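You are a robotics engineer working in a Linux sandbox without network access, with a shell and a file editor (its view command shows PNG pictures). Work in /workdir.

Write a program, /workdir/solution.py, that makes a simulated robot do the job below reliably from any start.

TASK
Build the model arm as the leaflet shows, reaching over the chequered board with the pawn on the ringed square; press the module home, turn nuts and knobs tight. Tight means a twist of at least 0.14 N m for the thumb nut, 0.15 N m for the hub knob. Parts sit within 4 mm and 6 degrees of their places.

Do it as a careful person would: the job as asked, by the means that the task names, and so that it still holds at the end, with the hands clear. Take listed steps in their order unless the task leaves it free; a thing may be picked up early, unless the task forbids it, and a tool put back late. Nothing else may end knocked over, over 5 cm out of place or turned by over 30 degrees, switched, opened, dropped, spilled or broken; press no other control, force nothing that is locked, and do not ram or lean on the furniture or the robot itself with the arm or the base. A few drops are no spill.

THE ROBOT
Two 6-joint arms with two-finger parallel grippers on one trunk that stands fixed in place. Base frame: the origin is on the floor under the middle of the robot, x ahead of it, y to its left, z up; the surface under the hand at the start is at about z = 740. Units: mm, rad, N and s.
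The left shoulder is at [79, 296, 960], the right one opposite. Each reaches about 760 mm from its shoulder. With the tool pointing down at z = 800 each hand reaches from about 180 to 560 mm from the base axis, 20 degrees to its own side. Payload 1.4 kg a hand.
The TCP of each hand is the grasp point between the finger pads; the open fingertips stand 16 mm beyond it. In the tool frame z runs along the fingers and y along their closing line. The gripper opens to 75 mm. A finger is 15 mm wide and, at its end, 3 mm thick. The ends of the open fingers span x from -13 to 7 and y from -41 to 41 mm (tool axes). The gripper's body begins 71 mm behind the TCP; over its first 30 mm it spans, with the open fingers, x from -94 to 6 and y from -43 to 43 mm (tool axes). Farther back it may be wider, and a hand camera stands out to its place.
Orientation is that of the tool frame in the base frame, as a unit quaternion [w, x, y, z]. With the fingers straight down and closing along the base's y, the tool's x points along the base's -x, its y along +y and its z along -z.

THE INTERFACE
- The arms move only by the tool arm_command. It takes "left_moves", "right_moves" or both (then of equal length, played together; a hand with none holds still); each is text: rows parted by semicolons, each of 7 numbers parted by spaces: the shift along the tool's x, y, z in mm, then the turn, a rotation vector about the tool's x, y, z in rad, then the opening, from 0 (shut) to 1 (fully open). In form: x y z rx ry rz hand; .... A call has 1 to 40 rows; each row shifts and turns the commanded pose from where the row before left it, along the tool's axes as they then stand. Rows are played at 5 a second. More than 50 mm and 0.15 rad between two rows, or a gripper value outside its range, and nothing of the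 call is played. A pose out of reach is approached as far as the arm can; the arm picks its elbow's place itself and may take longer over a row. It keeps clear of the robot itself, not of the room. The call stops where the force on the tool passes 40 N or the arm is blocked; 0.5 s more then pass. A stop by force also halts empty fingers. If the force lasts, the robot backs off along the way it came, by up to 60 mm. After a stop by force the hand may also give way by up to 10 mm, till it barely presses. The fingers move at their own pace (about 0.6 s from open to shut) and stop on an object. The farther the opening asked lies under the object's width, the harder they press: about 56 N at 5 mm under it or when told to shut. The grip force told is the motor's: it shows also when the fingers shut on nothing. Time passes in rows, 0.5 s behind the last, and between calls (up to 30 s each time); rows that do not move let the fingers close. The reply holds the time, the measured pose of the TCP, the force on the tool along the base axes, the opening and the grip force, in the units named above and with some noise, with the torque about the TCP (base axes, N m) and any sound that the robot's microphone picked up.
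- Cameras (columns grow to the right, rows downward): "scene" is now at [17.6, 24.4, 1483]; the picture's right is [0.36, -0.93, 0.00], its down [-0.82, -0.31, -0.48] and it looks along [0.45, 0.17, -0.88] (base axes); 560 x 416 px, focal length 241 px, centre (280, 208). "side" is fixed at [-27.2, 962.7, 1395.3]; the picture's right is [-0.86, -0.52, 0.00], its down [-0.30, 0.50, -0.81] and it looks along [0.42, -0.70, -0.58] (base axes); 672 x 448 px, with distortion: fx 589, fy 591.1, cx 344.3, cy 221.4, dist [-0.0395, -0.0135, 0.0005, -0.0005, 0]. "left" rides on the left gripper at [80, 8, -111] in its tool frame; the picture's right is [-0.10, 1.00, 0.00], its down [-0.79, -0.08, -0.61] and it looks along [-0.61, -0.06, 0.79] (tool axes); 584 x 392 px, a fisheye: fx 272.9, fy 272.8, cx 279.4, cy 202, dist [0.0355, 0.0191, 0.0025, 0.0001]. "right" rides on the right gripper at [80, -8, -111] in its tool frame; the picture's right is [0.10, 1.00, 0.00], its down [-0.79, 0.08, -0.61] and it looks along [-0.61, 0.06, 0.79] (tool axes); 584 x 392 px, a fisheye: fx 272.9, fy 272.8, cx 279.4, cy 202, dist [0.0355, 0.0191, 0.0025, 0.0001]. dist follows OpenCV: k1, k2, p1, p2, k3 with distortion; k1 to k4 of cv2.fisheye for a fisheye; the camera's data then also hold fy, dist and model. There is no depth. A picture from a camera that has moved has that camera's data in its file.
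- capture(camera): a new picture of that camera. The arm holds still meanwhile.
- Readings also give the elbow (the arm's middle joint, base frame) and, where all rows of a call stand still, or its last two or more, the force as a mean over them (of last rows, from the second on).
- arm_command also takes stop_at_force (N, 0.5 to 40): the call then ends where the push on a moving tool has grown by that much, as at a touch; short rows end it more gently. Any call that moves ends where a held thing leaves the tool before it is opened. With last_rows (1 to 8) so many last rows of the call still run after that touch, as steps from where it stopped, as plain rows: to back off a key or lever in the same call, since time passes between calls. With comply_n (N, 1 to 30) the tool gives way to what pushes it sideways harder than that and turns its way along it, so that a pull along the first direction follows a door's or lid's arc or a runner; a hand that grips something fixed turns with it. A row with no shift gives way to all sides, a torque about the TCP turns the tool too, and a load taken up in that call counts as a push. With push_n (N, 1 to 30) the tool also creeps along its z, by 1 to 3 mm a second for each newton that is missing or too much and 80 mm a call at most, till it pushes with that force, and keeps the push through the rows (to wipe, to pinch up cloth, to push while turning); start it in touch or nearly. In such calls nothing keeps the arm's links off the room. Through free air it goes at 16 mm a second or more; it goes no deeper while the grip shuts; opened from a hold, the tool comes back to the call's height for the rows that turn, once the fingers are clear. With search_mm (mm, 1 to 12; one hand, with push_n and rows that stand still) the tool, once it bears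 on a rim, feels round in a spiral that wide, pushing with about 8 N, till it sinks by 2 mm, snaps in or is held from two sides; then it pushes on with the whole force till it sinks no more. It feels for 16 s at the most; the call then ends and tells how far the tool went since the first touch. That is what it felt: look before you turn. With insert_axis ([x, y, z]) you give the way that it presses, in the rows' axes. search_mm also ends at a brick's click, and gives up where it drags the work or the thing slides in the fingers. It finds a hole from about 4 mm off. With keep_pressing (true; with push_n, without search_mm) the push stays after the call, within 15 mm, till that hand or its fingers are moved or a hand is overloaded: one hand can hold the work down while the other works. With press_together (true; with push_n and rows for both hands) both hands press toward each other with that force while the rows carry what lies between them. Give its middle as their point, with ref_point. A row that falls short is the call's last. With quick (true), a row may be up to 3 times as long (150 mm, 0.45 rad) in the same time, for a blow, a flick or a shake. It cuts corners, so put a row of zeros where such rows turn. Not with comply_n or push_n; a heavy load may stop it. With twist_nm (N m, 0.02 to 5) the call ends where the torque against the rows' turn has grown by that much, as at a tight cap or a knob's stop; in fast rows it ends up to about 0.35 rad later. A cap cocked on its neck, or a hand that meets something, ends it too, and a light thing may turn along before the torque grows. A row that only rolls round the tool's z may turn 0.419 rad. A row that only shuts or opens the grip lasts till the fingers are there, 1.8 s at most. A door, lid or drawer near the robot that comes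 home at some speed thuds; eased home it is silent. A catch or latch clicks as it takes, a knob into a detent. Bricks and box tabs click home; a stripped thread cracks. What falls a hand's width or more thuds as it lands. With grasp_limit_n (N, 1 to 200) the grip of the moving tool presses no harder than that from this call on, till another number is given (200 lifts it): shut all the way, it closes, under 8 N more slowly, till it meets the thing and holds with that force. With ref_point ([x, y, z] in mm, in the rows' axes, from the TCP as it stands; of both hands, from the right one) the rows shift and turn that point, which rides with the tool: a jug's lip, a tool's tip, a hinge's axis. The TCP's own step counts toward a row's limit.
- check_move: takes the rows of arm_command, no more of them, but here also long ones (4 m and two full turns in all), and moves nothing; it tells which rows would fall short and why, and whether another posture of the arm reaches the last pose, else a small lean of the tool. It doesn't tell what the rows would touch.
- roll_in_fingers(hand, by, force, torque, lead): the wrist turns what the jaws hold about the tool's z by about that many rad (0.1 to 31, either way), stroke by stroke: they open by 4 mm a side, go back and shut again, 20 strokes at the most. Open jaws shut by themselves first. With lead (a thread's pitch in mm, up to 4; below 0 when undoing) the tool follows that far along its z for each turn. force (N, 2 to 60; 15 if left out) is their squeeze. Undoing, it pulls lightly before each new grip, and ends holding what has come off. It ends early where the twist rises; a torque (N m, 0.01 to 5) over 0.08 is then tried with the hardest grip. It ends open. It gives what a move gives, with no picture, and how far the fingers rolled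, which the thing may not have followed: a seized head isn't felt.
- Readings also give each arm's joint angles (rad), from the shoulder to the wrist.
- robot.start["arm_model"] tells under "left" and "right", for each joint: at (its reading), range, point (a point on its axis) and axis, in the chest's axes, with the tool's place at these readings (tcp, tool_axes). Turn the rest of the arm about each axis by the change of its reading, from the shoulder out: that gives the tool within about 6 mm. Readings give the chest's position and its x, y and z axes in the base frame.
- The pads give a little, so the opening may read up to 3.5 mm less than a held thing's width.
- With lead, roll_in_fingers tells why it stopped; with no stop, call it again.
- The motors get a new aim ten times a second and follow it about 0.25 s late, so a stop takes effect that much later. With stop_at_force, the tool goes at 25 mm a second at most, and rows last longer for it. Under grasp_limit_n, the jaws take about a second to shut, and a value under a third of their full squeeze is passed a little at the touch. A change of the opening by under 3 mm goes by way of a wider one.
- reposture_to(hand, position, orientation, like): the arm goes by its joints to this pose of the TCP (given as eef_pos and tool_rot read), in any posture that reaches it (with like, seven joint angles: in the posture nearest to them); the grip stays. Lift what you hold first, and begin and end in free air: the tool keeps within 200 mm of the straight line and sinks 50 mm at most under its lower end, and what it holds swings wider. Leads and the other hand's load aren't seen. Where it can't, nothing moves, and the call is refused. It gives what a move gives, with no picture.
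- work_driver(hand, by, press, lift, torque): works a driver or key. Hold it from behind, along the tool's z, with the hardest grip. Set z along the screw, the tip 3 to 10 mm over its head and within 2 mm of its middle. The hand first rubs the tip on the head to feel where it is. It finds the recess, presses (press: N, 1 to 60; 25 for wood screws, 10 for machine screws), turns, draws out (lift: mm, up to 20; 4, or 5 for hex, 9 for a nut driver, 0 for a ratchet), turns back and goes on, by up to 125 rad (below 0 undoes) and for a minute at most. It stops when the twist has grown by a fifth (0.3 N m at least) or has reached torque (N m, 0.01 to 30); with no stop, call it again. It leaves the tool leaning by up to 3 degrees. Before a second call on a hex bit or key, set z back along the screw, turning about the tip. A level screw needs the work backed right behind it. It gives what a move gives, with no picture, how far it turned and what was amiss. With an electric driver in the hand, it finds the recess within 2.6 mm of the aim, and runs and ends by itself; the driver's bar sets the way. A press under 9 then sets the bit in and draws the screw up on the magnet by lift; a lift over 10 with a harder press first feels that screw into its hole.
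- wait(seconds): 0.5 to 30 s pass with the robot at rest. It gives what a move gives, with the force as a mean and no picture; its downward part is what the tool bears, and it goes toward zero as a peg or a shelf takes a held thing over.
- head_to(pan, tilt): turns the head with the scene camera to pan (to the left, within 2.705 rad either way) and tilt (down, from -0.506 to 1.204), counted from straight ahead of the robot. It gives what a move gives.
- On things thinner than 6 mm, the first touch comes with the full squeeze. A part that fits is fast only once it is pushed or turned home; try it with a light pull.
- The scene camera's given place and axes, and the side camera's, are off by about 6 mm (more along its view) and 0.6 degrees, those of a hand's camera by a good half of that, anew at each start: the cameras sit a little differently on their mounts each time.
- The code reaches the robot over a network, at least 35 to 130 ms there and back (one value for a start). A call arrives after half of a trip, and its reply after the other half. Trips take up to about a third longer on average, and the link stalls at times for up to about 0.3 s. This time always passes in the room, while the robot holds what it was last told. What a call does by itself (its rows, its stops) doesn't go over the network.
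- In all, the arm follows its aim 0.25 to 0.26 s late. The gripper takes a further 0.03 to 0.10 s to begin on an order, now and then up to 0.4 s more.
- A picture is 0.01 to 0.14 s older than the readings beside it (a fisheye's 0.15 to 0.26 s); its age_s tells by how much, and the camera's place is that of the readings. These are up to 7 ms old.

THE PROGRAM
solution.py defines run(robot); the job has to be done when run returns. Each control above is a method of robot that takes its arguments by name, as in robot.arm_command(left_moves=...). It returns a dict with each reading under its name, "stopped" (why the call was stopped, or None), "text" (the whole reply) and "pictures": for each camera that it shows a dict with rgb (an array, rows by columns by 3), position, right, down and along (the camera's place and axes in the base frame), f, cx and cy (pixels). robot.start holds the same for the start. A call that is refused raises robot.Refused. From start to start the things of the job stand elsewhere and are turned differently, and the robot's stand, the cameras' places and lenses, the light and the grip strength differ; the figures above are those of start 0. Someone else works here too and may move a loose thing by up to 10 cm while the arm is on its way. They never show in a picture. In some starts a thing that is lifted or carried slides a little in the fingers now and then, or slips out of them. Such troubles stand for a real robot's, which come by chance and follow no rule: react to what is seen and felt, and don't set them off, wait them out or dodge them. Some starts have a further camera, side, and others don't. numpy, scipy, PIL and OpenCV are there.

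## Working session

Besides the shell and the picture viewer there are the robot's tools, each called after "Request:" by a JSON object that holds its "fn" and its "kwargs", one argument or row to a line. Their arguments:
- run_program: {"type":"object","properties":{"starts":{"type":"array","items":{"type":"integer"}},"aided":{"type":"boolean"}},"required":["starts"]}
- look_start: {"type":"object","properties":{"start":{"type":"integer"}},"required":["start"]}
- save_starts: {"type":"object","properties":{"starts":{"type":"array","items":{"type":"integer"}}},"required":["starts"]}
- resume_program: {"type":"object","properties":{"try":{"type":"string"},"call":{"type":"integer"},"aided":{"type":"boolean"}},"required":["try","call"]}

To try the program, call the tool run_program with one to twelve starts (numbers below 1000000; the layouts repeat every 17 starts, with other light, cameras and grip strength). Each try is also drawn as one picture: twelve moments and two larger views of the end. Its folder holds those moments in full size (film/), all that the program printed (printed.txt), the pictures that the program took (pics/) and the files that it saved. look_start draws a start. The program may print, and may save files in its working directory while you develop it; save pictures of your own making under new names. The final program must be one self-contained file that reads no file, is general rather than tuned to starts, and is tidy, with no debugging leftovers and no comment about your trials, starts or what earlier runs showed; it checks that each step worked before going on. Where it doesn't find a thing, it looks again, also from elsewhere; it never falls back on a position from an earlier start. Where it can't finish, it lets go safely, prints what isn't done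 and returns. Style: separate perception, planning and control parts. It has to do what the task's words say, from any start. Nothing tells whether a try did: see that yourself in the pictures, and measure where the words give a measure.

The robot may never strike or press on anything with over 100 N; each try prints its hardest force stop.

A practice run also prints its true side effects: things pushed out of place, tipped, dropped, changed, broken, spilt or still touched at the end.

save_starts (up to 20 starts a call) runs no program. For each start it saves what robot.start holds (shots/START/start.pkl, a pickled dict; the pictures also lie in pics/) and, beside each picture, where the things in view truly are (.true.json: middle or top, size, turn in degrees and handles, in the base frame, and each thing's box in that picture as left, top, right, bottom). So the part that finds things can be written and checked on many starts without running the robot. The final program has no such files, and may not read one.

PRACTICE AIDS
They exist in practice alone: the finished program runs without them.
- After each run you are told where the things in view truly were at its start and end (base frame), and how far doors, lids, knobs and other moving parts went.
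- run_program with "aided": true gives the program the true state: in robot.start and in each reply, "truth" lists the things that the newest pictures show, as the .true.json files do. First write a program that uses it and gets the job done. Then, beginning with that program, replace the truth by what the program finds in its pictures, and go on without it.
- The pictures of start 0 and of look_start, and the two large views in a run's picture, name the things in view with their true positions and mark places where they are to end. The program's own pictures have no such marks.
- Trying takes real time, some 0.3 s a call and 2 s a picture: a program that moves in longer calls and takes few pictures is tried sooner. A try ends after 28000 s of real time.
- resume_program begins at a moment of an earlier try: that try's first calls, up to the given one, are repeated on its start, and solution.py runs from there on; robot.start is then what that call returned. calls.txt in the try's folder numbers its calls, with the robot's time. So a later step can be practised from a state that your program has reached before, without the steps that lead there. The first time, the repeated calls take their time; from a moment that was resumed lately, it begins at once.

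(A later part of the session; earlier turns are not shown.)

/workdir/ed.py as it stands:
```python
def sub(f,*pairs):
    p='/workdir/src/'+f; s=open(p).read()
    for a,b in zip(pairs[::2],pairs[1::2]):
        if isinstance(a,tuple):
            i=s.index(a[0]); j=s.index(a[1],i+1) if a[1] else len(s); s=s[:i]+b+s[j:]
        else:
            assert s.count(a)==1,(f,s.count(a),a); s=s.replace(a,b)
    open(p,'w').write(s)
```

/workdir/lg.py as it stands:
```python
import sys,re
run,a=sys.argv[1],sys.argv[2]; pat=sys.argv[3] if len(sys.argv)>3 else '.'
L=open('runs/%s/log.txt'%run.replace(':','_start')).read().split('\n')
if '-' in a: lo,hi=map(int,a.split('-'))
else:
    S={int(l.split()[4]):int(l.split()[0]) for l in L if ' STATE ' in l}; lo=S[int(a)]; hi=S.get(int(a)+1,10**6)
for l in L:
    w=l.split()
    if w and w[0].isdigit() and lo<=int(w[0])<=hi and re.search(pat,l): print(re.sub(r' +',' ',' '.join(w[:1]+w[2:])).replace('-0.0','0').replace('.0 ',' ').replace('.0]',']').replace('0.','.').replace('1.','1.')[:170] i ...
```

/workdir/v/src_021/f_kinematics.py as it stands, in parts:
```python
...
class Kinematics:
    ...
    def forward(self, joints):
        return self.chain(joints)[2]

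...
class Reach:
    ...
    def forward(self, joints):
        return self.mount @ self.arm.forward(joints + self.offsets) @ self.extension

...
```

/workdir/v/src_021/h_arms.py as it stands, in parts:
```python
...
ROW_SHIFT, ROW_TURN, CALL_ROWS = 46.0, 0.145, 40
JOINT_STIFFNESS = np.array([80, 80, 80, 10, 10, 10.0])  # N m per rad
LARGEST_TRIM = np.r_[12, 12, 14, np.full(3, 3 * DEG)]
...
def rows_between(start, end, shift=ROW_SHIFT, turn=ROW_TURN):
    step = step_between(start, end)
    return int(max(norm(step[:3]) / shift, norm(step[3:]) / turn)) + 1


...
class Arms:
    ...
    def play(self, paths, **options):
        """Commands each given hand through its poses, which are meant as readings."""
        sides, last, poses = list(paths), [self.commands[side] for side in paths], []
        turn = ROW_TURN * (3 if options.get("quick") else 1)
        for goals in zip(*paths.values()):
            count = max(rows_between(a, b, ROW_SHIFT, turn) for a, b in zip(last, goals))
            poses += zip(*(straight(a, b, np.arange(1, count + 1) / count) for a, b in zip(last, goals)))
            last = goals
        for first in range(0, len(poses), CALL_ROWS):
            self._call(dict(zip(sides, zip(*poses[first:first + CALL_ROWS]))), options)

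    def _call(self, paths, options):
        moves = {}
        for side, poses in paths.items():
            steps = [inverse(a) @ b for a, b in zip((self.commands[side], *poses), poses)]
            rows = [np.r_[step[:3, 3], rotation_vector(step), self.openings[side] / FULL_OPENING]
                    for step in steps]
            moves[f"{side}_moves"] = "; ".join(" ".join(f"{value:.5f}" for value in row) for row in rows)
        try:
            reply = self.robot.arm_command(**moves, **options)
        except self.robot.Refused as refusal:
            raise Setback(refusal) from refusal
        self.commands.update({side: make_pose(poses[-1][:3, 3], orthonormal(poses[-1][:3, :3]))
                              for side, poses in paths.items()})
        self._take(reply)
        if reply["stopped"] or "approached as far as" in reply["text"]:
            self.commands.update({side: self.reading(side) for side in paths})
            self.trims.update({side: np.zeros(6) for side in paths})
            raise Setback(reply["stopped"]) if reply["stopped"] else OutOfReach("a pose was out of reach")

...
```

Request:
{"fn": "run_program", "kwargs": {
  "starts": [5],
  "aided": true
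}}

```text
start 5: the program ran to its end; ended at 24 s after 25 calls; force stops 0; side effects: none; picture: runs/022_start5/film.png
truly, at the start (base frame, mm): chequered baseboard middle [551.0, 35.0, 777.0], turned -91.0 degrees; model pawn middle [383.0, 258.0, 752.0], turned -83.0 degrees; driver board middle [377.0, 424.0, 748.0], turned 7.0 degrees; battery pack middle [446.0, 316.0, 749.0], turned 28.0 degrees; shoulder servo middle [391.0, 157.0, 776.0], turned -34.0 degrees; clamp bar middle [447.0, 519.0, 743.0], turned 114.0 degrees; servo horn middle [373.0, 22.0, 748.0], turned -154.0 degrees; upper arm middle [580.0, 416.0, 763.0], turned -173.0 degrees; counterweight middle [395.0, -37.0, 747.0], turned -68.0 degrees; counterweight middle [396.0, -264.0, 747.0], turned -18.0 degrees; elbow servo middle [491.0, -254.0, 776.0], turned -139.0 degrees; servo horn middle [472.0, -163.0, 748.0], turned 148.0 degrees; forearm middle [447.0, -356.0, 749.0], turned -14.0 degrees; finger servo middle [484.0, -461.0, 758.0], turned -73.0 degrees; model gripper middle [583.0, -175.0, 799.0], turned -79.0 degrees; push rod middle [717.0, -6.0, 743.0], turned 99.0 degrees
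truly, at the end (base frame, mm): chequered baseboard middle [551.0, 35.0, 777.0], turned -91.0 degrees; model pawn middle [383.0, 258.0, 752.0], turned -83.0 degrees; driver board middle [377.0, 424.0, 748.0], turned 7.0 degrees; battery pack middle [446.0, 316.0, 749.0], turned 28.0 degrees; shoulder servo middle [391.0, 157.0, 776.0], turned -34.0 degrees; clamp bar middle [447.0, 519.0, 743.0], turned 114.0 degrees; servo horn middle [373.0, 22.0, 748.0], turned -154.0 degrees; upper arm middle [580.0, 416.0, 763.0], turned -173.0 degrees; counterweight middle [395.0, -37.0, 747.0], turned -68.0 degrees; counterweight middle [396.0, -264.0, 747.0], turned -18.0 degrees; elbow servo middle [491.0, -254.0, 776.0], turned -139.0 degrees; servo horn middle [472.0, -163.0, 748.0], turned 148.0 degrees; forearm middle [447.0, -356.0, 749.0], turned -14.0 degrees; finger servo middle [484.0, -461.0, 758.0], turned -73.0 degrees; model gripper middle [583.0, -175.0, 799.0], turned -79.0 degrees; push rod middle [717.0, -6.0, 743.0], turned 99.0 degrees
```

```bash
cd /workdir; python t63.py
```

```text
arm_command 3.4 14
arm_command 6.2 11
arm_command 11.3 8
  t None 0.214 0.89 [1.12 0.51 1.17] [-174.  243. -209.] [-163.  309. -205.] [15.49 -3.99 27.32 -1.55 -4.39 -0.02]
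  t None 0.21 0.90 [1.13 0.49 1.18] [-185.  281. -227.] [-169.  322. -212.] [13.31 -2.73 22.33 -1.37 -3.87  0.  ]
  t None 0.232 0.85 [1.13 0.5  1.18] [-186.  357. -229.] [-166.  315. -208.] [-2.5   2.53 -1.13  0.02  0.06  0.03]
  t None 0.211 0.85 [1.13 0.5  1.18] [-186.  358. -229.] [-166.  316. -209.] [-2.54  2.54 -1.18  0.03  0.07  0.03]
  t None 0.233 0.85 [1.13 0.5  1.18] [-185.  355. -228.] [-165.  315. -208.] [-2.5   2.52 -1.13  0.04  0.07  0.02]
  t None 0.211 0.85 [1.13 0.5  1.18] [-186.  358. -229.] [-166.  316. -208.] [-2.59  2.56 -1.23  0.02  0.07  0.03]
arm_command 18.2 4
  t None 0.209 0.82 [0.78 1.12 0.88] [ -74.  245. -121.] [ -82.  137. -113.] [-27.93  11.71 -35.56   2.09   5.88   0.06]
  t None 0.239 0.81 [0.78 1.13 0.88] [ -74.  237. -129.] [ -82.  135. -113.] [-24.11  10.46 -32.61   1.78   5.02   0.05]
  t None 0.227 0.82 [0.78 1.13 0.89] [ -74.  137. -104.] [ -81.  134. -113.] [-2.52  2.87 -4.62  0.39  0.98  0.08]
  t None 0.239 0.83 [0.78 1.13 0.89] [ -74.  120. -104.] [ -81.  135. -113.] [1.92 1.31 0.59 0.07 0.06 0.06]
  t None 0.228 0.82 [0.78 1.13 0.89] [ -74.  119. -104.] [ -81.  135. -113.] [2.06 1.28 0.53 0.06 0.07 0.06]
  t None 0.207 0.82 [0.78 1.13 0.89] [ -74.  120. -104.] [ -81.  135. -113.] [2.07 1.35 0.5  0.04 0.06 0.05]
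```

```bash
cd /workdir; python - <<'E'
from ed import sub
sub('h_arms.py',
'''            count = max(rows_between(a, b, ROW_SHIFT, turn) for a, b in zip(last, goals))
''','''            count = max(max(rows_between(a, b, ROW_SHIFT, turn), self._rows_to_keep_true(side, a, b))
                        for side, a, b in zip(sides, last, goals))
''',
'    def _call(self, paths, options):','''    def _rows_to_keep_true(self, side, start, end):
        """How many rows a move needs so that the true joints keep up with their readings."""
        arm, reach = self.kinematics[side], self.belief.reach(side)
        joints = arm.joints([start, end])
        if np.isnan(joints).any():
            return 1
        errors = arm.joints([reach.forward(row) for row in joints]) - joints
        return int(np.nan_to_num(np.ptp(errors, axis=0)).max() / ERROR_PACE) + 1

    def _call(self, paths, options):''',
'JOINT_STIFFNESS =','ERROR_PACE = 0.022  # rad a row by which the error of a joint\'s reading can change\nJOINT_STIFFNESS =')
E
python lg.py 021:2 30-66 | grep -v "see base" | cut -c1-140 | head -50; python lg.py 021:16 30-48 | grep -v "see base" | cut -c1-170;  python lg.py 021:0 730-760 'SET|==|TEXT'
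```

```text
36 missing []
36 STATE 36 0
36 == fetch push rod right 2.79 Grip(x=0, y=0, across='y', width=12, tip=1.2, cost=np.float64(1.0954451150103321), swing=-.6283185307179586,
38 see push rod .86/.86 n115 s1 [-.2 .3 .3 -0 -.1 .1]
39 descend [-1.3 -.1 5.7 -.2 .2 -0] -2.01
40 descend [1.3 .7 5.5 -0 -.1 .1] .01
41 descend [-.2 .5 -.7 -.2 .3 .1] 2.63
42 shut 0 12
42 SETBACK push rod the fingers have missed the part
45 == fetch push rod right 2.79 Grip(x=0, y=0, across='y', width=12, tip=1.2, cost=np.float64(1.0954451150103321), swing=-.6283185307179586,
47 see push rod .19/.84 n112 s0 [-0 -.3 -0 0 0 -0] [1.4 6.6 0 -0 0 -14.7]
47 UPSET push rod
47 SETBACK push rod the part has moved
49 == fetch push rod right 2.59 Grip(x=-25, y=0, across='y', width=12, tip=1.2, cost=np.float64(1.3), swing=0, roll=-.22) [447.5 -147.5 740]
51 see push rod .91/.91 n134 s2 [.1 -.1 .3 0 -.1 -.1]
52 descend [1.2 1.5 14.5 .1 -.5 .2] -0
53 descend [-.1 -.1 3.3 -0 -.3 .1] -.04
54 descend [1.3 .2 1.1 0 -.3 .1] -.3
55 descend [1.2 .8 .1 0 -.3 .1] -.2
56 shut 10.6 12
59 line [-.4 .3 6.9 .1 -.1 -.2]
60 line [-.1 -.5 5.5 .1 -0 -.2]
61 line [-.3 -.1 5.6 -0 -0 -.1]
62 line [-0 -.4 5.6 0 -.1 -.2]
63 line [.4 -.6 5.6 -.2 .1 -.1]
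64 feel r0 [1 -.2 5.9 -.4 -.1 -.1] 14.02 0 [0 0 0]
65 feel r0 [1.1 -.8 5.9 -.2 -.2 0] 14.62 .8 [-.4 .1 -0]
66 feel r0 [1.3 -.3 5.5 -.2 -.2 .1] 13.92 .8 [-.8 .4 -0]
36 missing []
36 STATE 36 0
36 == fetch push rod left 1.1 Grip(x=0, y=0, across='y', width=12, tip=1.2, cost=np.float64(.8), swing=0, roll=-.22) [397.5 327.5 740]
38 see push rod .83/.83 n134 s0 [.8 -1.3 -0 -0 0 -0]
40 descend [6.6 -3.1 12 -.6 -1.2 0] -2.22
41 descend [6.7 -1.7 14.7 -.7 -1.8 .1] 2.96
42 descend [-1.4 1.4 -5.2 .4 .7 .1] .92
43 shut 0 12
43 SETBACK push rod the fingers have missed the part
46 == fetch push rod left 1.12 Grip(x=0, y=0, across='y', width=12, tip=1.2, cost=np.float64(.8), swing=0, roll=-.22) [397.5 327.5 740]
48 see push rod .19/.89 n116 s3 [-.5 -0 -.2 -0 0 .1] [13.4 -2.7 -.2 -0 0 5.8]
48 UPSET push rod
48 SETBACK push rod the part has moved
736 == push rod [('left', (2.6), (-25, 0, 'y', 12, 1.2, (1.3), 0, .22), 32)]
736 SETBACK push rod there is no free way
738 == push rod [('left', (2.6), (-25, 0, 'y', 12, 1.2, (1.3), 0, .22), 32)]
738 SETBACK push rod there is no free way
740 == push rod [('left', (2.6), (-25, 0, 'y', 12, 1.2, (1.3), 0, .22), 32)]
747 SETBACK push rod there is no free way
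749 SETBACK push rod there is no free way
751 SETBACK push rod there is no free way
```

```bash
cd /workdir; python lg.py 021:5 28-110 | grep -v "see base" | cut -c1-120 | head -50
```

```text
36 missing []
36 STATE 36 0
36 == fetch shoulder knob left 1.13 Grip(x=0, y=0, across='y', width=25, tip=4, cost=0, swing=0, roll=.0) [380 297.5 740
38 see shoulder knob .67/.67 n100 s1 [-1 .3 .3 0 .4 0]
39 descend [-.1 1.2 9.7 -.1 .3 -0] .51
40 descend [1.7 -.5 6 -.1 -.4 0] .78
41 descend [-1 .3 -3.9 .1 .6 -.1] 1.27
42 shut 24.8 25
45 line [-1.1 -.9 6.9 .2 .1 .2]
46 line [-.6 -0 4 -.1 .2 -.2]
47 feel r0 [4.7 -.3 2.6 0 -1.3 -.1] 6.35 0 [0 0 0]
48 feel r0 [4.6 -.1 3.3 -.1 -1.6 -.1] 7.94 .8 [-1.9 .1 -0]
51 drag right [-16.4 -11.4 0] [.5 .5 -.7] [.6 -.8 -0]
54 see push rod .77/.77 n53 s0 [-.8 -.4 .3 0 -.1 -.2]
58 drag [1.4 1.5 -.6 .1 -.5 .1] 2.76
58 truth push rod err [-1.9 -1.4 .3 -.4] in board [37.1 168.7 3] yaw -169 tilt 0 board [551, 35] -91
59 drag [2.9 5.5 -5.5 .5 -.9 .6] .62
59 truth push rod err [-2.9 -1.4 .3 -.4] in board [37 169.7 3] yaw -169 tilt 0 board [551, 35] -91
67 found push rod [719.7 -4.8 740]
67 drag right [-16.4 -11.4 0] [.5 .5 -.7] [.6 -.8 -0]
69 see push rod .81/.81 n54 s0 [.8 -.4 .7 0 -.1 -.4]
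73 drag [1.4 -.5 -2 .3 .1 -.4] 3.9
73 truth push rod err [-2.1 -1.2 .3 -.4] in board [36 171.7 3] yaw -169 tilt 0 board [551, 35] -91
74 drag [2.4 4.5 -6.9 .5 -.8 .2] .8
74 truth push rod err [-2.1 -1.2 .3 -.4] in board [36 171.7 3] yaw -169 tilt 0 board [551, 35] -91
82 found push rod [722.9 -3.4 740]
82 drag right [-16.4 -11.4 0] [.5 .5 -.7] [.6 -.8 -0]
84 see push rod .83/.83 n54 s0 [-0 -2.3 .3 0 -.1 -.4]
88 drag [.7 1.2 -.8 0 .5 .1] 2.68
88 truth push rod err [-2.5 -2.6 .3 -.3] in board [35 174.6 3] yaw -169 tilt 0 board [551, 35] -91
89 drag [3 5.2 -1.1 .4 -.7 .6] 1.62
89 truth push rod err [7.5 2.4 -.7 .7] in board [40.1 164.7 4] yaw -170 tilt 2 board [551, 35] -91
97 found push rod [716.5 -11.9 740]
97 drag right [-39.9 -3 0] [.5 .4 -.7] [.6 -.8 -0]
99 see push rod .76/.76 n40 s1 [-1.6 3.5 .4 0 -0 -.1]
103 drag [.9 1.4 -1.1 -0 -.1 -.1] .69
103 truth push rod err [-2.5 -1 .3 -.2] in board [40.1 166.7 3] yaw -169 tilt 0 board [551, 35] -91
104 drag [5.6 -1.8 -5.6 .2 -.8 -.5] 2.49
104 truth push rod err [6.5 -0 -2.7 -.2] in board [41.3 157.7 6] yaw -169 tilt 90 board [551, 35] -91
```

```bash
cd /workdir; ls; wc -l src/*.py; ls runs | tail -30
```

```text
__pycache__
build.py
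calib.py
dev.py
devrun.py
ed.py
errs.py
exp.py
fake.py
fin.py
fl.py
lg.py
lib0.py
mont.py
pics
rec.py
runs
shots
show.py
solution.py
src
start0
t1.py
t10.py
t11.py
t12.py
t13.py
t14.py
t15.py
t16.py
t17.py
t18.py
t19.py
t2.py
t20.py
t21.py
t22.py
t23.py
t24.py
t25.py
t26.py
t27.py
t28.py
t29.py
t3.py
t30.py
t31.py
t32.py
t33.py
t34.py
t35.py
t4.py
t40.py
t41.py
t42.py
t43.py
t44.py
t45.py
t46.py
t47.py
t48.py
t49.py
t5.py
t50.py
t51.py
t52.py
t53.py
t54.py
t55.py
t56.py
t57.py
t58.py
t59.py
t6.py
t60.py
t61.py
t62.py
t63.py
t7.py
t8.py
t9.py
up.py
v
yaws.py
   130 src/a_geometry.py
   232 src/b_shapes.py
    32 src/c_hand.py
   187 src/c_kit.py
   209 src/d_vision.py
   191 src/d_x_finding.py
   173 src/e_belief.py
   150 src/e_world.py
   112 src/f_kinematics.py
   327 src/g_planning.py
   178 src/h_arms.py
   165 src/i_hands.py
   535 src/j_builder.py
  2621 total
014_start1
014_start10
014_start11
014_start12
014_start2
014_start3
014_start4
014_start6
014_start7
014_start8
014_start9
015_start1
016_start1
017_start1
018_start9
019_start9
020_start5
021_start0
021_start10
021_start12
021_start13
021_start14
021_start15
021_start16
021_start2
021_start28
021_start4
021_start5
021_start9
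022_start5
```

```bash
cd /workdir; cat src/j_builder.py
```

```text
# =============================================================================
# Control: handling the parts
# =============================================================================

FULL_GRIP = 200
SEATED, ALMOST_SEATED = 1.2, 3.0
WIDEST_CIRCLE = 7.6
PRESS_FORCES = (7, 14, 22)
DRAG_FORCE = 2.5
TIGHT_TWIST = 0.22  # N m, well over what the nuts and knobs need
MOST_TURNS = 11
FAINT_SUPPORT = 0.33


class Fitter(Scout):
    """Picks parts up, feels them into their seats and turns them tight."""

    def landmarks(self, step):
        return dict.fromkeys(step.landmarks, SHAKE)

    # ----- picking up

    def berth(self, step):
        pose = self.belief.pose(step.name)
        if STAND in self.world.shapes and norm(pose[:2, 3] - self.belief.pose(STAND)[:2, 3]) < 8:
            return Berth(pose, STAND_DEPTH)
        aside, height = self.world.misfit(step)[:2]
        return Berth(pose, max(step.entry + step.hurdle - height, 0) * (aside < 12))

    def pick(self, step, transfer):
        arms, belief, thing, side, grip = self.arms, self.belief, step.name, transfer.side, transfer.grip
        source = self.berth(step)
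        rise = headroom(step.kind, grip, Berth(source.pose))
        self.travel(side, raised(source.pose @ transfer.approach, rise), transfer.pick_opening)
        self.confirm(step, source)
        goal = belief.pose(thing) @ transfer.approach
        if norm(goal[:2, 3] - belief.tool(side)[:2, 3]) > 3:
            arms.move(side, raised(goal, rise - 4))
        self.descend(goal, grounded=grip.tip < 3)
        self.shut_on(grip)
        self.attach(step, transfer)
        self.rise(source.depth + HOVER + 4, pace=10)

    def confirm(self, step, source):
        """Looks whether a part is still at its berth, and learns its pose there."""
        in_stand = source.depth == STAND_DEPTH
        upsets = {STAND: on_table(8, 10)} if in_stand else {}
        fit = self.look({**upsets, step.name: on_table(8, 10)})[step.name]
        if not fit.good:
            self.world.lose(step.name, *upsets)
            raise Setback("the part is not where it was")
        change = step_between(source.pose, self.belief.pose(step.name))
        if norm(change[:3]) > 7 or norm(change[3:]) > 8 * DEG and step.kind.turns != ROUND:
            raise Setback("the part has moved")

    def descend(self, goal, grounded):
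        """Lowers the open hand to a pose; `grounded` fingertips go on till they touch."""
        arms, side = self.arms, self.side
        for height in (8, 3.5, 0, 0):
            arms.move(side, raised(goal, height - 2.5 * (grounded and not height)), pace=10)
            offset = step_between(goal, self.belief.tool(side))
            log('  descend', sv(offset), arms.lift_force(side))  #DEV
            if offset[2] < (0.3 if grounded else 1.5):
                return
        if offset[2] > 2.5:
            raise Setback("the fingers have landed on something")

    def shut_on(self, grip):
        self.arms.set_opening(self.side, 0, grasp_limit_n=FULL_GRIP)
        log('  shut', self.arms.width(self.side), grip.width)  #DEV
        if not max(grip.width - 5, 1) < self.arms.width(self.side) < grip.width + 3:
            raise Setback("the fingers have missed the part")

    def attach(self, step, transfer):
        """Notes that a part now rides in a hand, squared and centred by the jaws."""
        belief, thing, side, grip = self.belief, step.name, transfer.side, transfer.grip
        tool = belief.tool(side)
        pose = belief.pose(thing) @ transfer.approach @ inverse(transfer.grasp)
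        middle = transform(pose, (grip.x, grip.y, grip.tip + 3))
        across = pose[:3, :3] @ transfer.grasp[:3, 1]
        flat = grip.across != "any" and step.kind.turns != ROUND
        twist = np.cross(across, tool[:3, 1])
        pose = turned(pose, twist if flat else twist * (1, 1, 0), middle)
        pose = shifted(pose, -tool[:3, 1] * ((middle - tool[:3, 3]) @ tool[:3, 1]))
        belief.put(thing, pose, spread(0.01, 0.01), side, side)
        axes = np.c_[np.cross(tool[:3, 1], UP), tool[:3, 1], UP]
        rough = 3 if grip.swing or grip.roll else 1
        belief.loosen([thing], rough ** 2 * spread([1.0, 0.4, 0.7], [0.7, 1.0, 0.7 if flat else 2], axes), middle)
        self.held = thing

    # ----- putting in place

    def carry(self, pose, **options):
        """Takes the held part straight to a pose."""
        self.arms.move(self.side, self.tool_for(pose), **options)

    def tool_for(self, pose):
        return pose @ inverse(self.belief.poses[self.held])

    def offset_from(self, seat):
        return step_between(seat, self.belief.pose(self.held))

    def look_at_load(self, landmarks):
        tool = self.belief.tool(self.side)
        lever = step_carrier(self.belief.pose(self.held)[:3, 3] - transform(tool, (0, 0, 10)))
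        slip = lever @ spread([3, 0.4, 3], [2, 8, 3], tool) @ lever.T
        fit = self.look({**landmarks, self.held: slip})[self.held]
        if fit.support < FAINT_SUPPORT and fit.samples > 40:
            raise Setback("the part is not seen in the fingers")

    def set_down(self, step, berth, opening):
        """Puts the held part on the table or back into its stand."""
        self.travel(self.side, self.tool_for(raised(berth.pose, berth.depth + HOVER + 4)))
        self.line_up(raised(berth.pose, berth.depth), 0)
        self.feel_in(step.kind, berth.pose, berth.depth)
        pose = levelled(self.belief.pose(step.name))
        self.release(step, opening, raised(pose, berth.pose[2, 3] - pose[2, 3]), on_table(2, 3), None)

    def draw_nearer(self, step):
        """Draws a bar that lies out of reach some way over the table, under the shut fingertips."""
        arms, source = self.arms, self.berth(step)
        side, first, last = self.planner(step.name).drag(step.kind, source.pose)
        if not side:
            raise Setback("no hand can reach it")
        log(' drag', side, last[:3, 3] - first[:3, 3], first[:3, 2], first[:3, 0])  #DEV
        self.travel(side, lifted(self.belief.reach(side), first, first[2, 3] + HOVER, np.inf), 0)
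        self.confirm(step, source)
        first, last = (self.belief.pose(step.name) @ inverse(source.pose) @ tool for tool in (first, last))
        with contextlib.suppress(OutOfReach):
            for height in (6, 3, 2):
                arms.move(side, raised(first, height))
            push = DRAG_FORCE * arms.sag(side, transform(first, UP * FINGERTIP))
            for tool in (first, last):
                arms.glide(side, stepped(arms.command_for(side, tool), push), 5)
                log('  drag', sv(step_between(tool, self.belief.tool(side))), arms.lift_force(side))  #DEV
                check(self, step.name)  #DEV
        arms.relax(side)
        self.rise(20)
        self.belief.put(step.name, shifted(source.pose, last[:3, 3] - first[:3, 3]), on_table(10, 10))
        self.world.lose(step.name)
        self.seek(step)

    def release(self, step, opening, pose, doubt, base, depth=0.0):
        """Lets go of the held part, which then has this pose, and lifts the hand clear of it."""
        tips = transform(self.belief.tool(self.side), (0, 0, FINGERTIP))[2] - 5
        self.arms.relax(self.side)
        self.belief.put(step.name, pose, doubt, base)
        self.held = None
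        self.arms.set_opening(self.side, opening)
        self.rise(pose[2, 3] + max(step.kind.shape.height, depth) + HOVER - tips, rest=1)

    def insert(self, step, transfer):
        """Brings the held part over its seat and feels it in."""
        belief, world, side = self.belief, self.world, self.side
        turn = nearest_turn(step.kind, world.seat(step), transfer.target.pose)
        self.arms.heard_snap = False
        for _ in range(4):
            self.travel(side, self.vantage(step, world.seat(step) @ turn))
            self.look_at_load(self.landmarks(step))
            check(self, step.name)  #DEV
            seat = world.seat(step) @ turn
            self.line_up(seat @ level_pose(z=step.entry), step.hurdle)
            if (self.feel_in(step.kind, seat @ level_pose(z=step.drive), step.entry - step.drive)
                    and (step.kind is not MODULE or self.press_home(seat))):
                break
            self.arms.relax(side)
            self.rise(step.entry + step.hurdle + HOVER - self.offset_from(seat)[2], pace=8)
            belief.loosen([self.held], spread(0.3, 0.7))
            world.jostle(step.base)
        else:
            raise Setback("the part does not go in")
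        world.mounted.append(step.name)
        self.release(step, transfer.release_opening,
                     world.seat(step) @ level_pose(z=step.drive * (step.kind in SCREWED)),
                     spread([0.7, 0.7, 0.7], [1, 1, 2]), step.base, step.entry + step.hurdle)
        world.jostle(step.base)

    def vantage(self, step, seat):
        """A tool pose that has the held part over its seat and the seat's rim or pins in view."""
        side = self.side
        marks = self.world.all_but(step.name).edges[:, :3]
        local = transform(inverse(seat), marks)
        marks = marks[(np.abs(local[:, 2] - step.entry) < 3) & (norm(local[:, :2]) < step.kind.shape.radius + 3)]
        width = round(self.arms.width(side))
        return self.planner(step.name).vantage(
            side, self.tool_for(raised(seat, step.entry + step.hurdle + HOVER)), hand_hull(width) + self.load(),
            hand_shape(width) + self.load(), self.belief.poses[CAMERAS[side]], marks)

    def line_up(self, mouth, hurdle):
        """Brings the held part over the mouth, and lowers it, correcting, till it is about to touch."""
        for _ in range(2):
            if norm(self.offset_from(mouth)[:2]) > 4:
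                self.carry(mouth @ level_pose(z=hurdle + HOVER - 2))
        for height in (6, 4, 2.5, 2, 1.5):
            self.carry(mouth @ level_pose(z=height))
            offset = self.offset_from(mouth)
            log('  line', sv(offset))  #DEV
            check(self, self.held, False)  #DEV
            if offset[2] < 4 and norm(offset[:2]) < 0.9 or offset[2] < 0.8:
                break

    def feel_in(self, kind, seat, entry):
        """Lowers the held part, and rubs it round in widening circles where it sticks.

        On the rim the hand corrects its aim; once the part is in, the hand gives way to it.
        """
        lowest = self.offset_from(seat)[2]
        radius, force, aim = 0.0, 0.0, np.zeros(3)
        for _ in range(30):
            way = 1 if radius else min(7 if lowest > entry - 1 else 12, lowest + 3.5)
            end = self.rub(kind, shifted(seat @ level_pose(z=lowest - way), aim), radius, force)
            offset = transform(inverse(seat), self.belief.pose(self.held)[:3, 3])
            astray = seat[:3, :2] @ offset[:2]
            sunk, lowest = lowest - offset[2], min(lowest, offset[2])
            inside, push = lowest < entry - 2.5, self.arms.lift_force(self.side)
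            log('  feel r%.1f' % radius, sv(self.offset_from(seat)), push, force, aim)  #DEV
            check(self, self.held, False)  #DEV
            if entry and inside and norm(astray) > 4.5 + 0.4 * radius:
                return False
            if lowest < SEATED or lowest < ALMOST_SEATED and (radius > 2 or not entry and force):
                return True
            aim += 0.5 * (astray - 0.3 * end - aim) if inside else 0.4 * (0.7 * end - astray)
            if sunk > (2 if radius else 0.55 * way):
                radius = force = 0.0
            elif not radius and push < 1.2 and force < 0.5:
                force += 0.8
            else:
                force = np.clip(force + 0.4 * ((2.2 if inside else 1.2) - push), 0.8, 4)
                radius = max(radius + 1, 1.5) * bool(entry)
            if radius > WIDEST_CIRCLE:
                break
        return kind in SCREWED and inside

    def rub(self, kind, pose, radius, force):
        """Presses the held part toward a pose, circling and twisting; returns where the circle ends."""
        arms, side = self.arms, self.side
        centre = stepped(arms.command_for(side, self.tool_for(pose)), force * arms.sag(side, pose[:3, 3]))
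        if not radius:
            arms.glide(side, centre, 4)
            return np.zeros(3)
        pivot = centre[:3, 3] + pose[:3, 3] - self.tool_for(pose)[:3, 3]
        twist = min(0.45 * radius / kind.shape.radius, 8 * DEG) * (kind.turns != ROUND)
        angles = 8.8 * radius + 0.88 * np.arange(10)
        shifts = radius * np.c_[np.cos(angles), np.sin(angles), 0 * angles]
        arms.play({side: [shifted(turned(centre, UP * twist * np.sin(1.37 * angle), pivot), shift)
                          for angle, shift in zip(angles, shifts)]})
        return shifts[-1]

    def press_home(self, seat):
        """Presses the held part harder and harder till it snaps in."""
        arms, side = self.arms, self.side
        for force in PRESS_FORCES:
            if not arms.heard_snap:
                arms.glide(side, stepped(arms.reading(side), force * arms.sag(side, seat[:3, 3])), 6)
                log('  press', force, sv(self.offset_from(seat)), arms.reply[side + '_force'])  #DEV
        return arms.heard_snap

    # ----- turning

    def screw(self, step):
        """Turns a nut or knob down, stroke by stroke, till it is tight on two strokes running."""
        arms, world = self.arms, self.world
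        grip = Grip(0, 0, "y", step.kind.grips[0].width, 6.5)
        seat = levelled(world.seat(step))
        side, first, angle = self.planner(step.name).stroke(grip, seat)
        if not angle:
            raise Setback("there is no room to turn it")
        log(' stroke', side, angle / DEG, np.arccos(-first[2, 2]) / DEG)  #DEV
        grasp, opening = inverse(seat) @ first, grip.width + 2 * STROKE_GAP
        pace = min(0.4, 22 / (44 + 200 * norm(first[:2, 2])))
        self.travel(side, raised(first, 26), opening)
        resisted = False
        for stroke in range(int(2 * np.pi * MOST_TURNS / angle)):
            if stroke % 5 == 0:
                world.jostle((*step.landmarks, BOARD)[0])
                self.look(self.landmarks(step))
                seat[:3, 3] = world.seat(step)[:3, 3]
            if stroke == 0:
                arms.move(side, raised(seat @ grasp, 20))
                self.descend(seat @ grasp, False)
            self.settle(seat @ grasp)
            self.shut_on(grip)
            stopped = self.turn(seat, grasp, *((min(angle, 0.9), 0.1) if resisted else (angle, pace)))
            check(self, step.base)  #DEV
            arms.set_opening(side, opening)
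            if stopped and resisted:
                self.belief.put(step.name, world.seat(step), spread(0.5, 1), step.base)
                return self.rise(26, rest=1)
            resisted = stopped
            self.turn_back(seat, grasp, pace)
        raise Setback("it does not get tight")

    def settle(self, goal):
        """Corrects the hand's pose if it has come to rest too far from the goal."""
        for _ in range(2):
            offset = step_between(goal, self.belief.tool(self.side))
            log('  settle', sv(offset))  #DEV
            if norm(offset[:3]) < 2.5:
                return
            self.arms.move(self.side, goal)

    def turn(self, seat, grasp, angle, pace):
        """Turns the shut hand clockwise about the seat; tells whether the twist has stopped it."""
        tools = [seat @ level_pose(z=-1.5 * share, yaw=-share * angle) @ grasp
                 for share in eased(int(angle / pace) + 1)]
        try:
            self.arms.play({self.side: [self.arms.command_for(self.side, tool) for tool in tools]},
                           quick=pace > ROW_TURN, twist_nm=TIGHT_TWIST)
        except OutOfReach:
            pass
        except Setback as stop:
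            if "torque grew" in str(stop):
                return True
            if "left the tool" not in str(stop):
                raise
        log('  turned', self.arms.width(self.side), sv(step_between(tools[-1], self.belief.tool(self.side))), self.arms.reply[self.side + '_torque'][2])  #DEV
        return False

    def turn_back(self, seat, grasp, pace):
        """Swings the open hand back round the seat to where its strokes begin."""
        arms, side = self.arms, self.side
        angle = wrap(-yaw_of(inverse(seat) @ self.belief.tool(side) @ inverse(grasp)) - 2) + 2
        tools = [seat @ level_pose(yaw=(share - 1) * angle) @ grasp for share in eased(int(abs(angle) / pace) + 1)]
        with contextlib.suppress(OutOfReach):
            arms.play({side: [arms.command_for(side, tool) for tool in tools]}, quick=True)
            arms.retrim(side, 0.5)

    def straighten(self, step):
        """Turns a link, within the play of its hub, to the way that the leaflet shows it."""
        arms, belief, thing = self.arms, self.belief, step.name
        straight_pose = belief.pose(thing) @ level_pose(yaw=-self.world.skew(thing))
        transfer = self.planner(thing).transfer(step.kind, Berth(belief.pose(thing)), Berth(straight_pose))
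        log(' straighten', thing, self.world.skew(thing) / DEG, transfer and (transfer.side, transfer.grip))  #DEV
        if not transfer or transfer.grip.swing or transfer.grip.roll:
            return
        side = transfer.side
        self.travel(side, raised(belief.pose(thing) @ transfer.grasp, 30), transfer.pick_opening)
        self.look({thing: SHAKE})
        self.descend(belief.pose(thing) @ transfer.grasp, False)
        self.shut_on(transfer.grip)
        goal = belief.pose(thing) @ level_pose(yaw=-self.world.skew(thing)) @ transfer.grasp
        goal[2, 3] = belief.tool(side)[2, 3]
        for _ in range(3):
            arms.move(side, goal)
            log('  twisted', sv(step_between(goal, belief.tool(side))), arms.reply[side + '_torque'][2])  #DEV
        arms.relax(side)
        arms.set_opening(side, transfer.pick_opening)
        self.world.move(thing, belief.pose(thing) @ level_pose(yaw=-self.world.skew(thing)), on_table(0.3, 2))
        self.rise(30, rest=1)
        self.look({thing: SHAKE})
        log(' skew', self.world.skew(thing) / DEG)  #DEV
        check(self, thing)  #DEV


# =============================================================================
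# Control: the job
# =============================================================================

ATTEMPTS = 6
MOST_DRAGS = 7
HARD_PICKUP = 4.5
GROSS_MISFIT = np.array([4.5, 5.0, 8 * DEG])
LARGEST_SKEW = 1.5 * DEG


class Builder(Fitter):
    """Takes the leaflet's steps in their order, and takes each up again till it has worked."""

    def planner_when_due(self, step):
        """A planner for a step's part, with the parts of all earlier steps in their places."""
        earlier = [other for other in STEPS[:STEPS.index(step)] if other.name not in self.world.mounted]
        planner = self.planner(step.name, *(other.name for other in earlier))
        model = joined(other.kind.shape.at(self.world.leaflet_seat(other.name)) for other in earlier)
        return Planner(planner.reaches, planner.things + model)

    def fetch(self, step):
        """Brings a part nearer beforehand if the growing model would make it hard to pick up."""
        kind, thing = step.kind, step.name
        target = Berth(self.world.leaflet_seat(thing), step.entry + step.hurdle)
        for _ in range(MOST_DRAGS):
            source, now, later = self.berth(step), self.planner(thing), self.planner_when_due(step)
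            pickup = now.transfer(kind, source, None)
            if later.transfer(kind, source, None, min(pickup.cost + 0.5 if pickup else np.inf, HARD_PICKUP)):
                return
            if kind in BARS and not (pickup and pickup.cost < HARD_PICKUP):
                self.draw_nearer(step)
                continue
            for leg in now.detour(kind, source, target, self.world.table, later)[:1]:
                log('== fetch', thing, leg.side, leg.cost, leg.grip, leg.target.pose[:3, 3])  #DEV
                self.pick(step, leg)
                self.set_down(step, leg.target, leg.release_opening)
            return

    def place(self, step):
        world, thing = self.world, step.name
        for _ in range(MOST_DRAGS):
            target = Berth(world.seat(step), step.entry + step.hurdle)
            route = self.planner(thing).route(step.kind, self.berth(step), target, world.table)
            log('==', thing, [(t.side, round(t.cost, 1), tuple(round(x, 2) if isinstance(x, float) else x for x in vars(t.grip).values()), round(np.arcsin(-t.grasp[2, 0]) / DEG)) for t in route])  #DEV
            if route:
                self.pick(step, route[0])
                if len(route) == 1:
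                    return self.insert(step, route[0])
                self.set_down(step, route[0].target, route[0].release_opening)
            elif step.kind in BARS:
                self.draw_nearer(step)
            else:
                break
        raise Setback("no hand can take it to its place")

    def inspect(self, step):
        """Looks whether a part is on its seat, in case of doubt also from other sides."""
        world, thing = self.world, step.name
        point, best = world.seat(step)[:3, 3], 0.0
        drive = np.array([0, step.drive / 2, 0])
        for aside in (0, 70, -70):
            if aside and not self.overlook(self.side, point, aside, 10):
                continue
            fit = self.look({**self.landmarks(step), thing: spread([2, 2, 4], [4, 4, 5])})[thing]
            log(' misfit', fit.good, world.misfit(step) / (1, 1, DEG))  #DEV
            check(self, thing)  #DEV
            best = max(best, fit.support)
            seated = (np.abs(world.misfit(step) - drive) < GROSS_MISFIT + drive).all()
            if seated and best > GOOD_SUPPORT - 0.08 * bool(aside):
                return
        world.mounted.remove(thing)
        if best < GOOD_SUPPORT:
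            world.lose(thing)
        raise Setback("the part does not sit right")

    def note_drop(self, step):
        """Works out where to look for a part that has left the fingers."""
        world, self.held = self.world, None
        if world.misfit(step)[0] < 6:
            self.belief.put(step.name, world.seat(step) @ level_pose(z=step.drive), spread(1, 2), step.base)
            world.mounted.append(step.name)
        elif self.berth(step).depth == STAND_DEPTH:
            self.belief.put(step.name, raised(self.belief.pose(STAND), STAND_FLOOR), spread(1, 2), STAND)
        else:
            world.lose(step.name)

    def recover(self, step, setback):
        """Leaves the working hand empty and clear after a setback."""
        arms, side = self.arms, self.side
        if side:
            arms.relax(side)
            if self.held and arms.width(side) < 1.5:
                self.note_drop(step)
            if not self.held and not arms.openings[side]:
                arms.set_opening(side, min(arms.width(side) + 12, FULL_OPENING))
            self.rise(self.berth(step).depth + 5 if self.held else 25)
        if isinstance(setback, BoardLost):
            self.refind_board()
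        if self.held:
            self.put_aside(step)

    def put_aside(self, step):
        """Puts the held part down where it can be picked up anew."""
        width = round(self.arms.width(self.side))
        if step.kind is MODEL_GRIPPER and STAND in self.world.shapes:
            spot = Berth(raised(self.belief.pose(STAND), STAND_FLOOR), STAND_DEPTH)
            spot.pose = spot.pose @ nearest_turn(step.kind, spot.pose, self.belief.pose(self.held))
        else:
            spot = self.planner(self.held).resting_place(
                step.kind, self.side, inverse(self.belief.poses[self.held]), width, self.world.table)
        if spot is None:
            raise Setback("there is no room to put the part down")
        self.set_down(step, spot, min(width + 12, FULL_OPENING))

    def persist(self, action, step):
        """Does something with a step's part, and after a setback does it again."""
        trouble = None
        for _ in range(ATTEMPTS):
            try:
                if trouble:
                    self.recover(step, trouble)
                if step.name not in self.world.shapes:
                    self.seek(step)
                return action(step)
            except Setback as setback:
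                trouble = setback
                log('SETBACK', step.name, setback)  #DEV
        raise trouble

    def attempt(self, action, step):
        """Does something that the job can go on without."""
        try:
            self.persist(action, step)
        except Setback as setback:
            self.recover(step, setback)

    def mount(self, step):
        if step.name not in self.world.mounted:
            self.place(step)
        if step.kind in SCREWED:
            self.screw(step)
        else:
            self.inspect(step)

    def true_up(self):
        """Straightens the links that are mounted."""
        for step in [step for step in STEPS if step.kind in LINKS and step.name in self.world.mounted] * 3:
            if abs(self.world.skew(step.name)) > LARGEST_SKEW:
                self.attempt(self.straighten, step)

    def take_step(self, step):
        if step is STEPS[0] or step.kind is UPPER_ARM:
            for later in STEPS[STEPS.index(step) + 1:]:
                if later.name in self.world.shapes:
                    self.attempt(self.fetch, later)
        self.persist(self.mount, step)
        if step.kind is HUB_KNOB or step is STEPS[-1]:
            self.true_up()

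    def withdraw(self, step, setback):
        """Puts down what is held and takes the hands clear, as far as that can be done."""
        for action in (lambda: self.recover(step, setback), self.park):
            try:
                action()
            except Setback as trouble:
                print(f"Could not withdraw fully: {trouble}.")


def run(robot):
    builder, remaining = Builder(robot), list(STEPS)
    try:
        builder.survey()
        while remaining:
            builder.take_step(remaining[0])
            print(f"In place: {remaining.pop(0).name}.")
        builder.park()
        print("The model arm is built.")
    except Setback as setback:
        print(f"Stopped: {setback}. Not done: {', '.join(step.name for step in remaining) or 'parking'}.")
        builder.withdraw(STEP_OF.get(builder.held, STEPS[-1]), setback)
```

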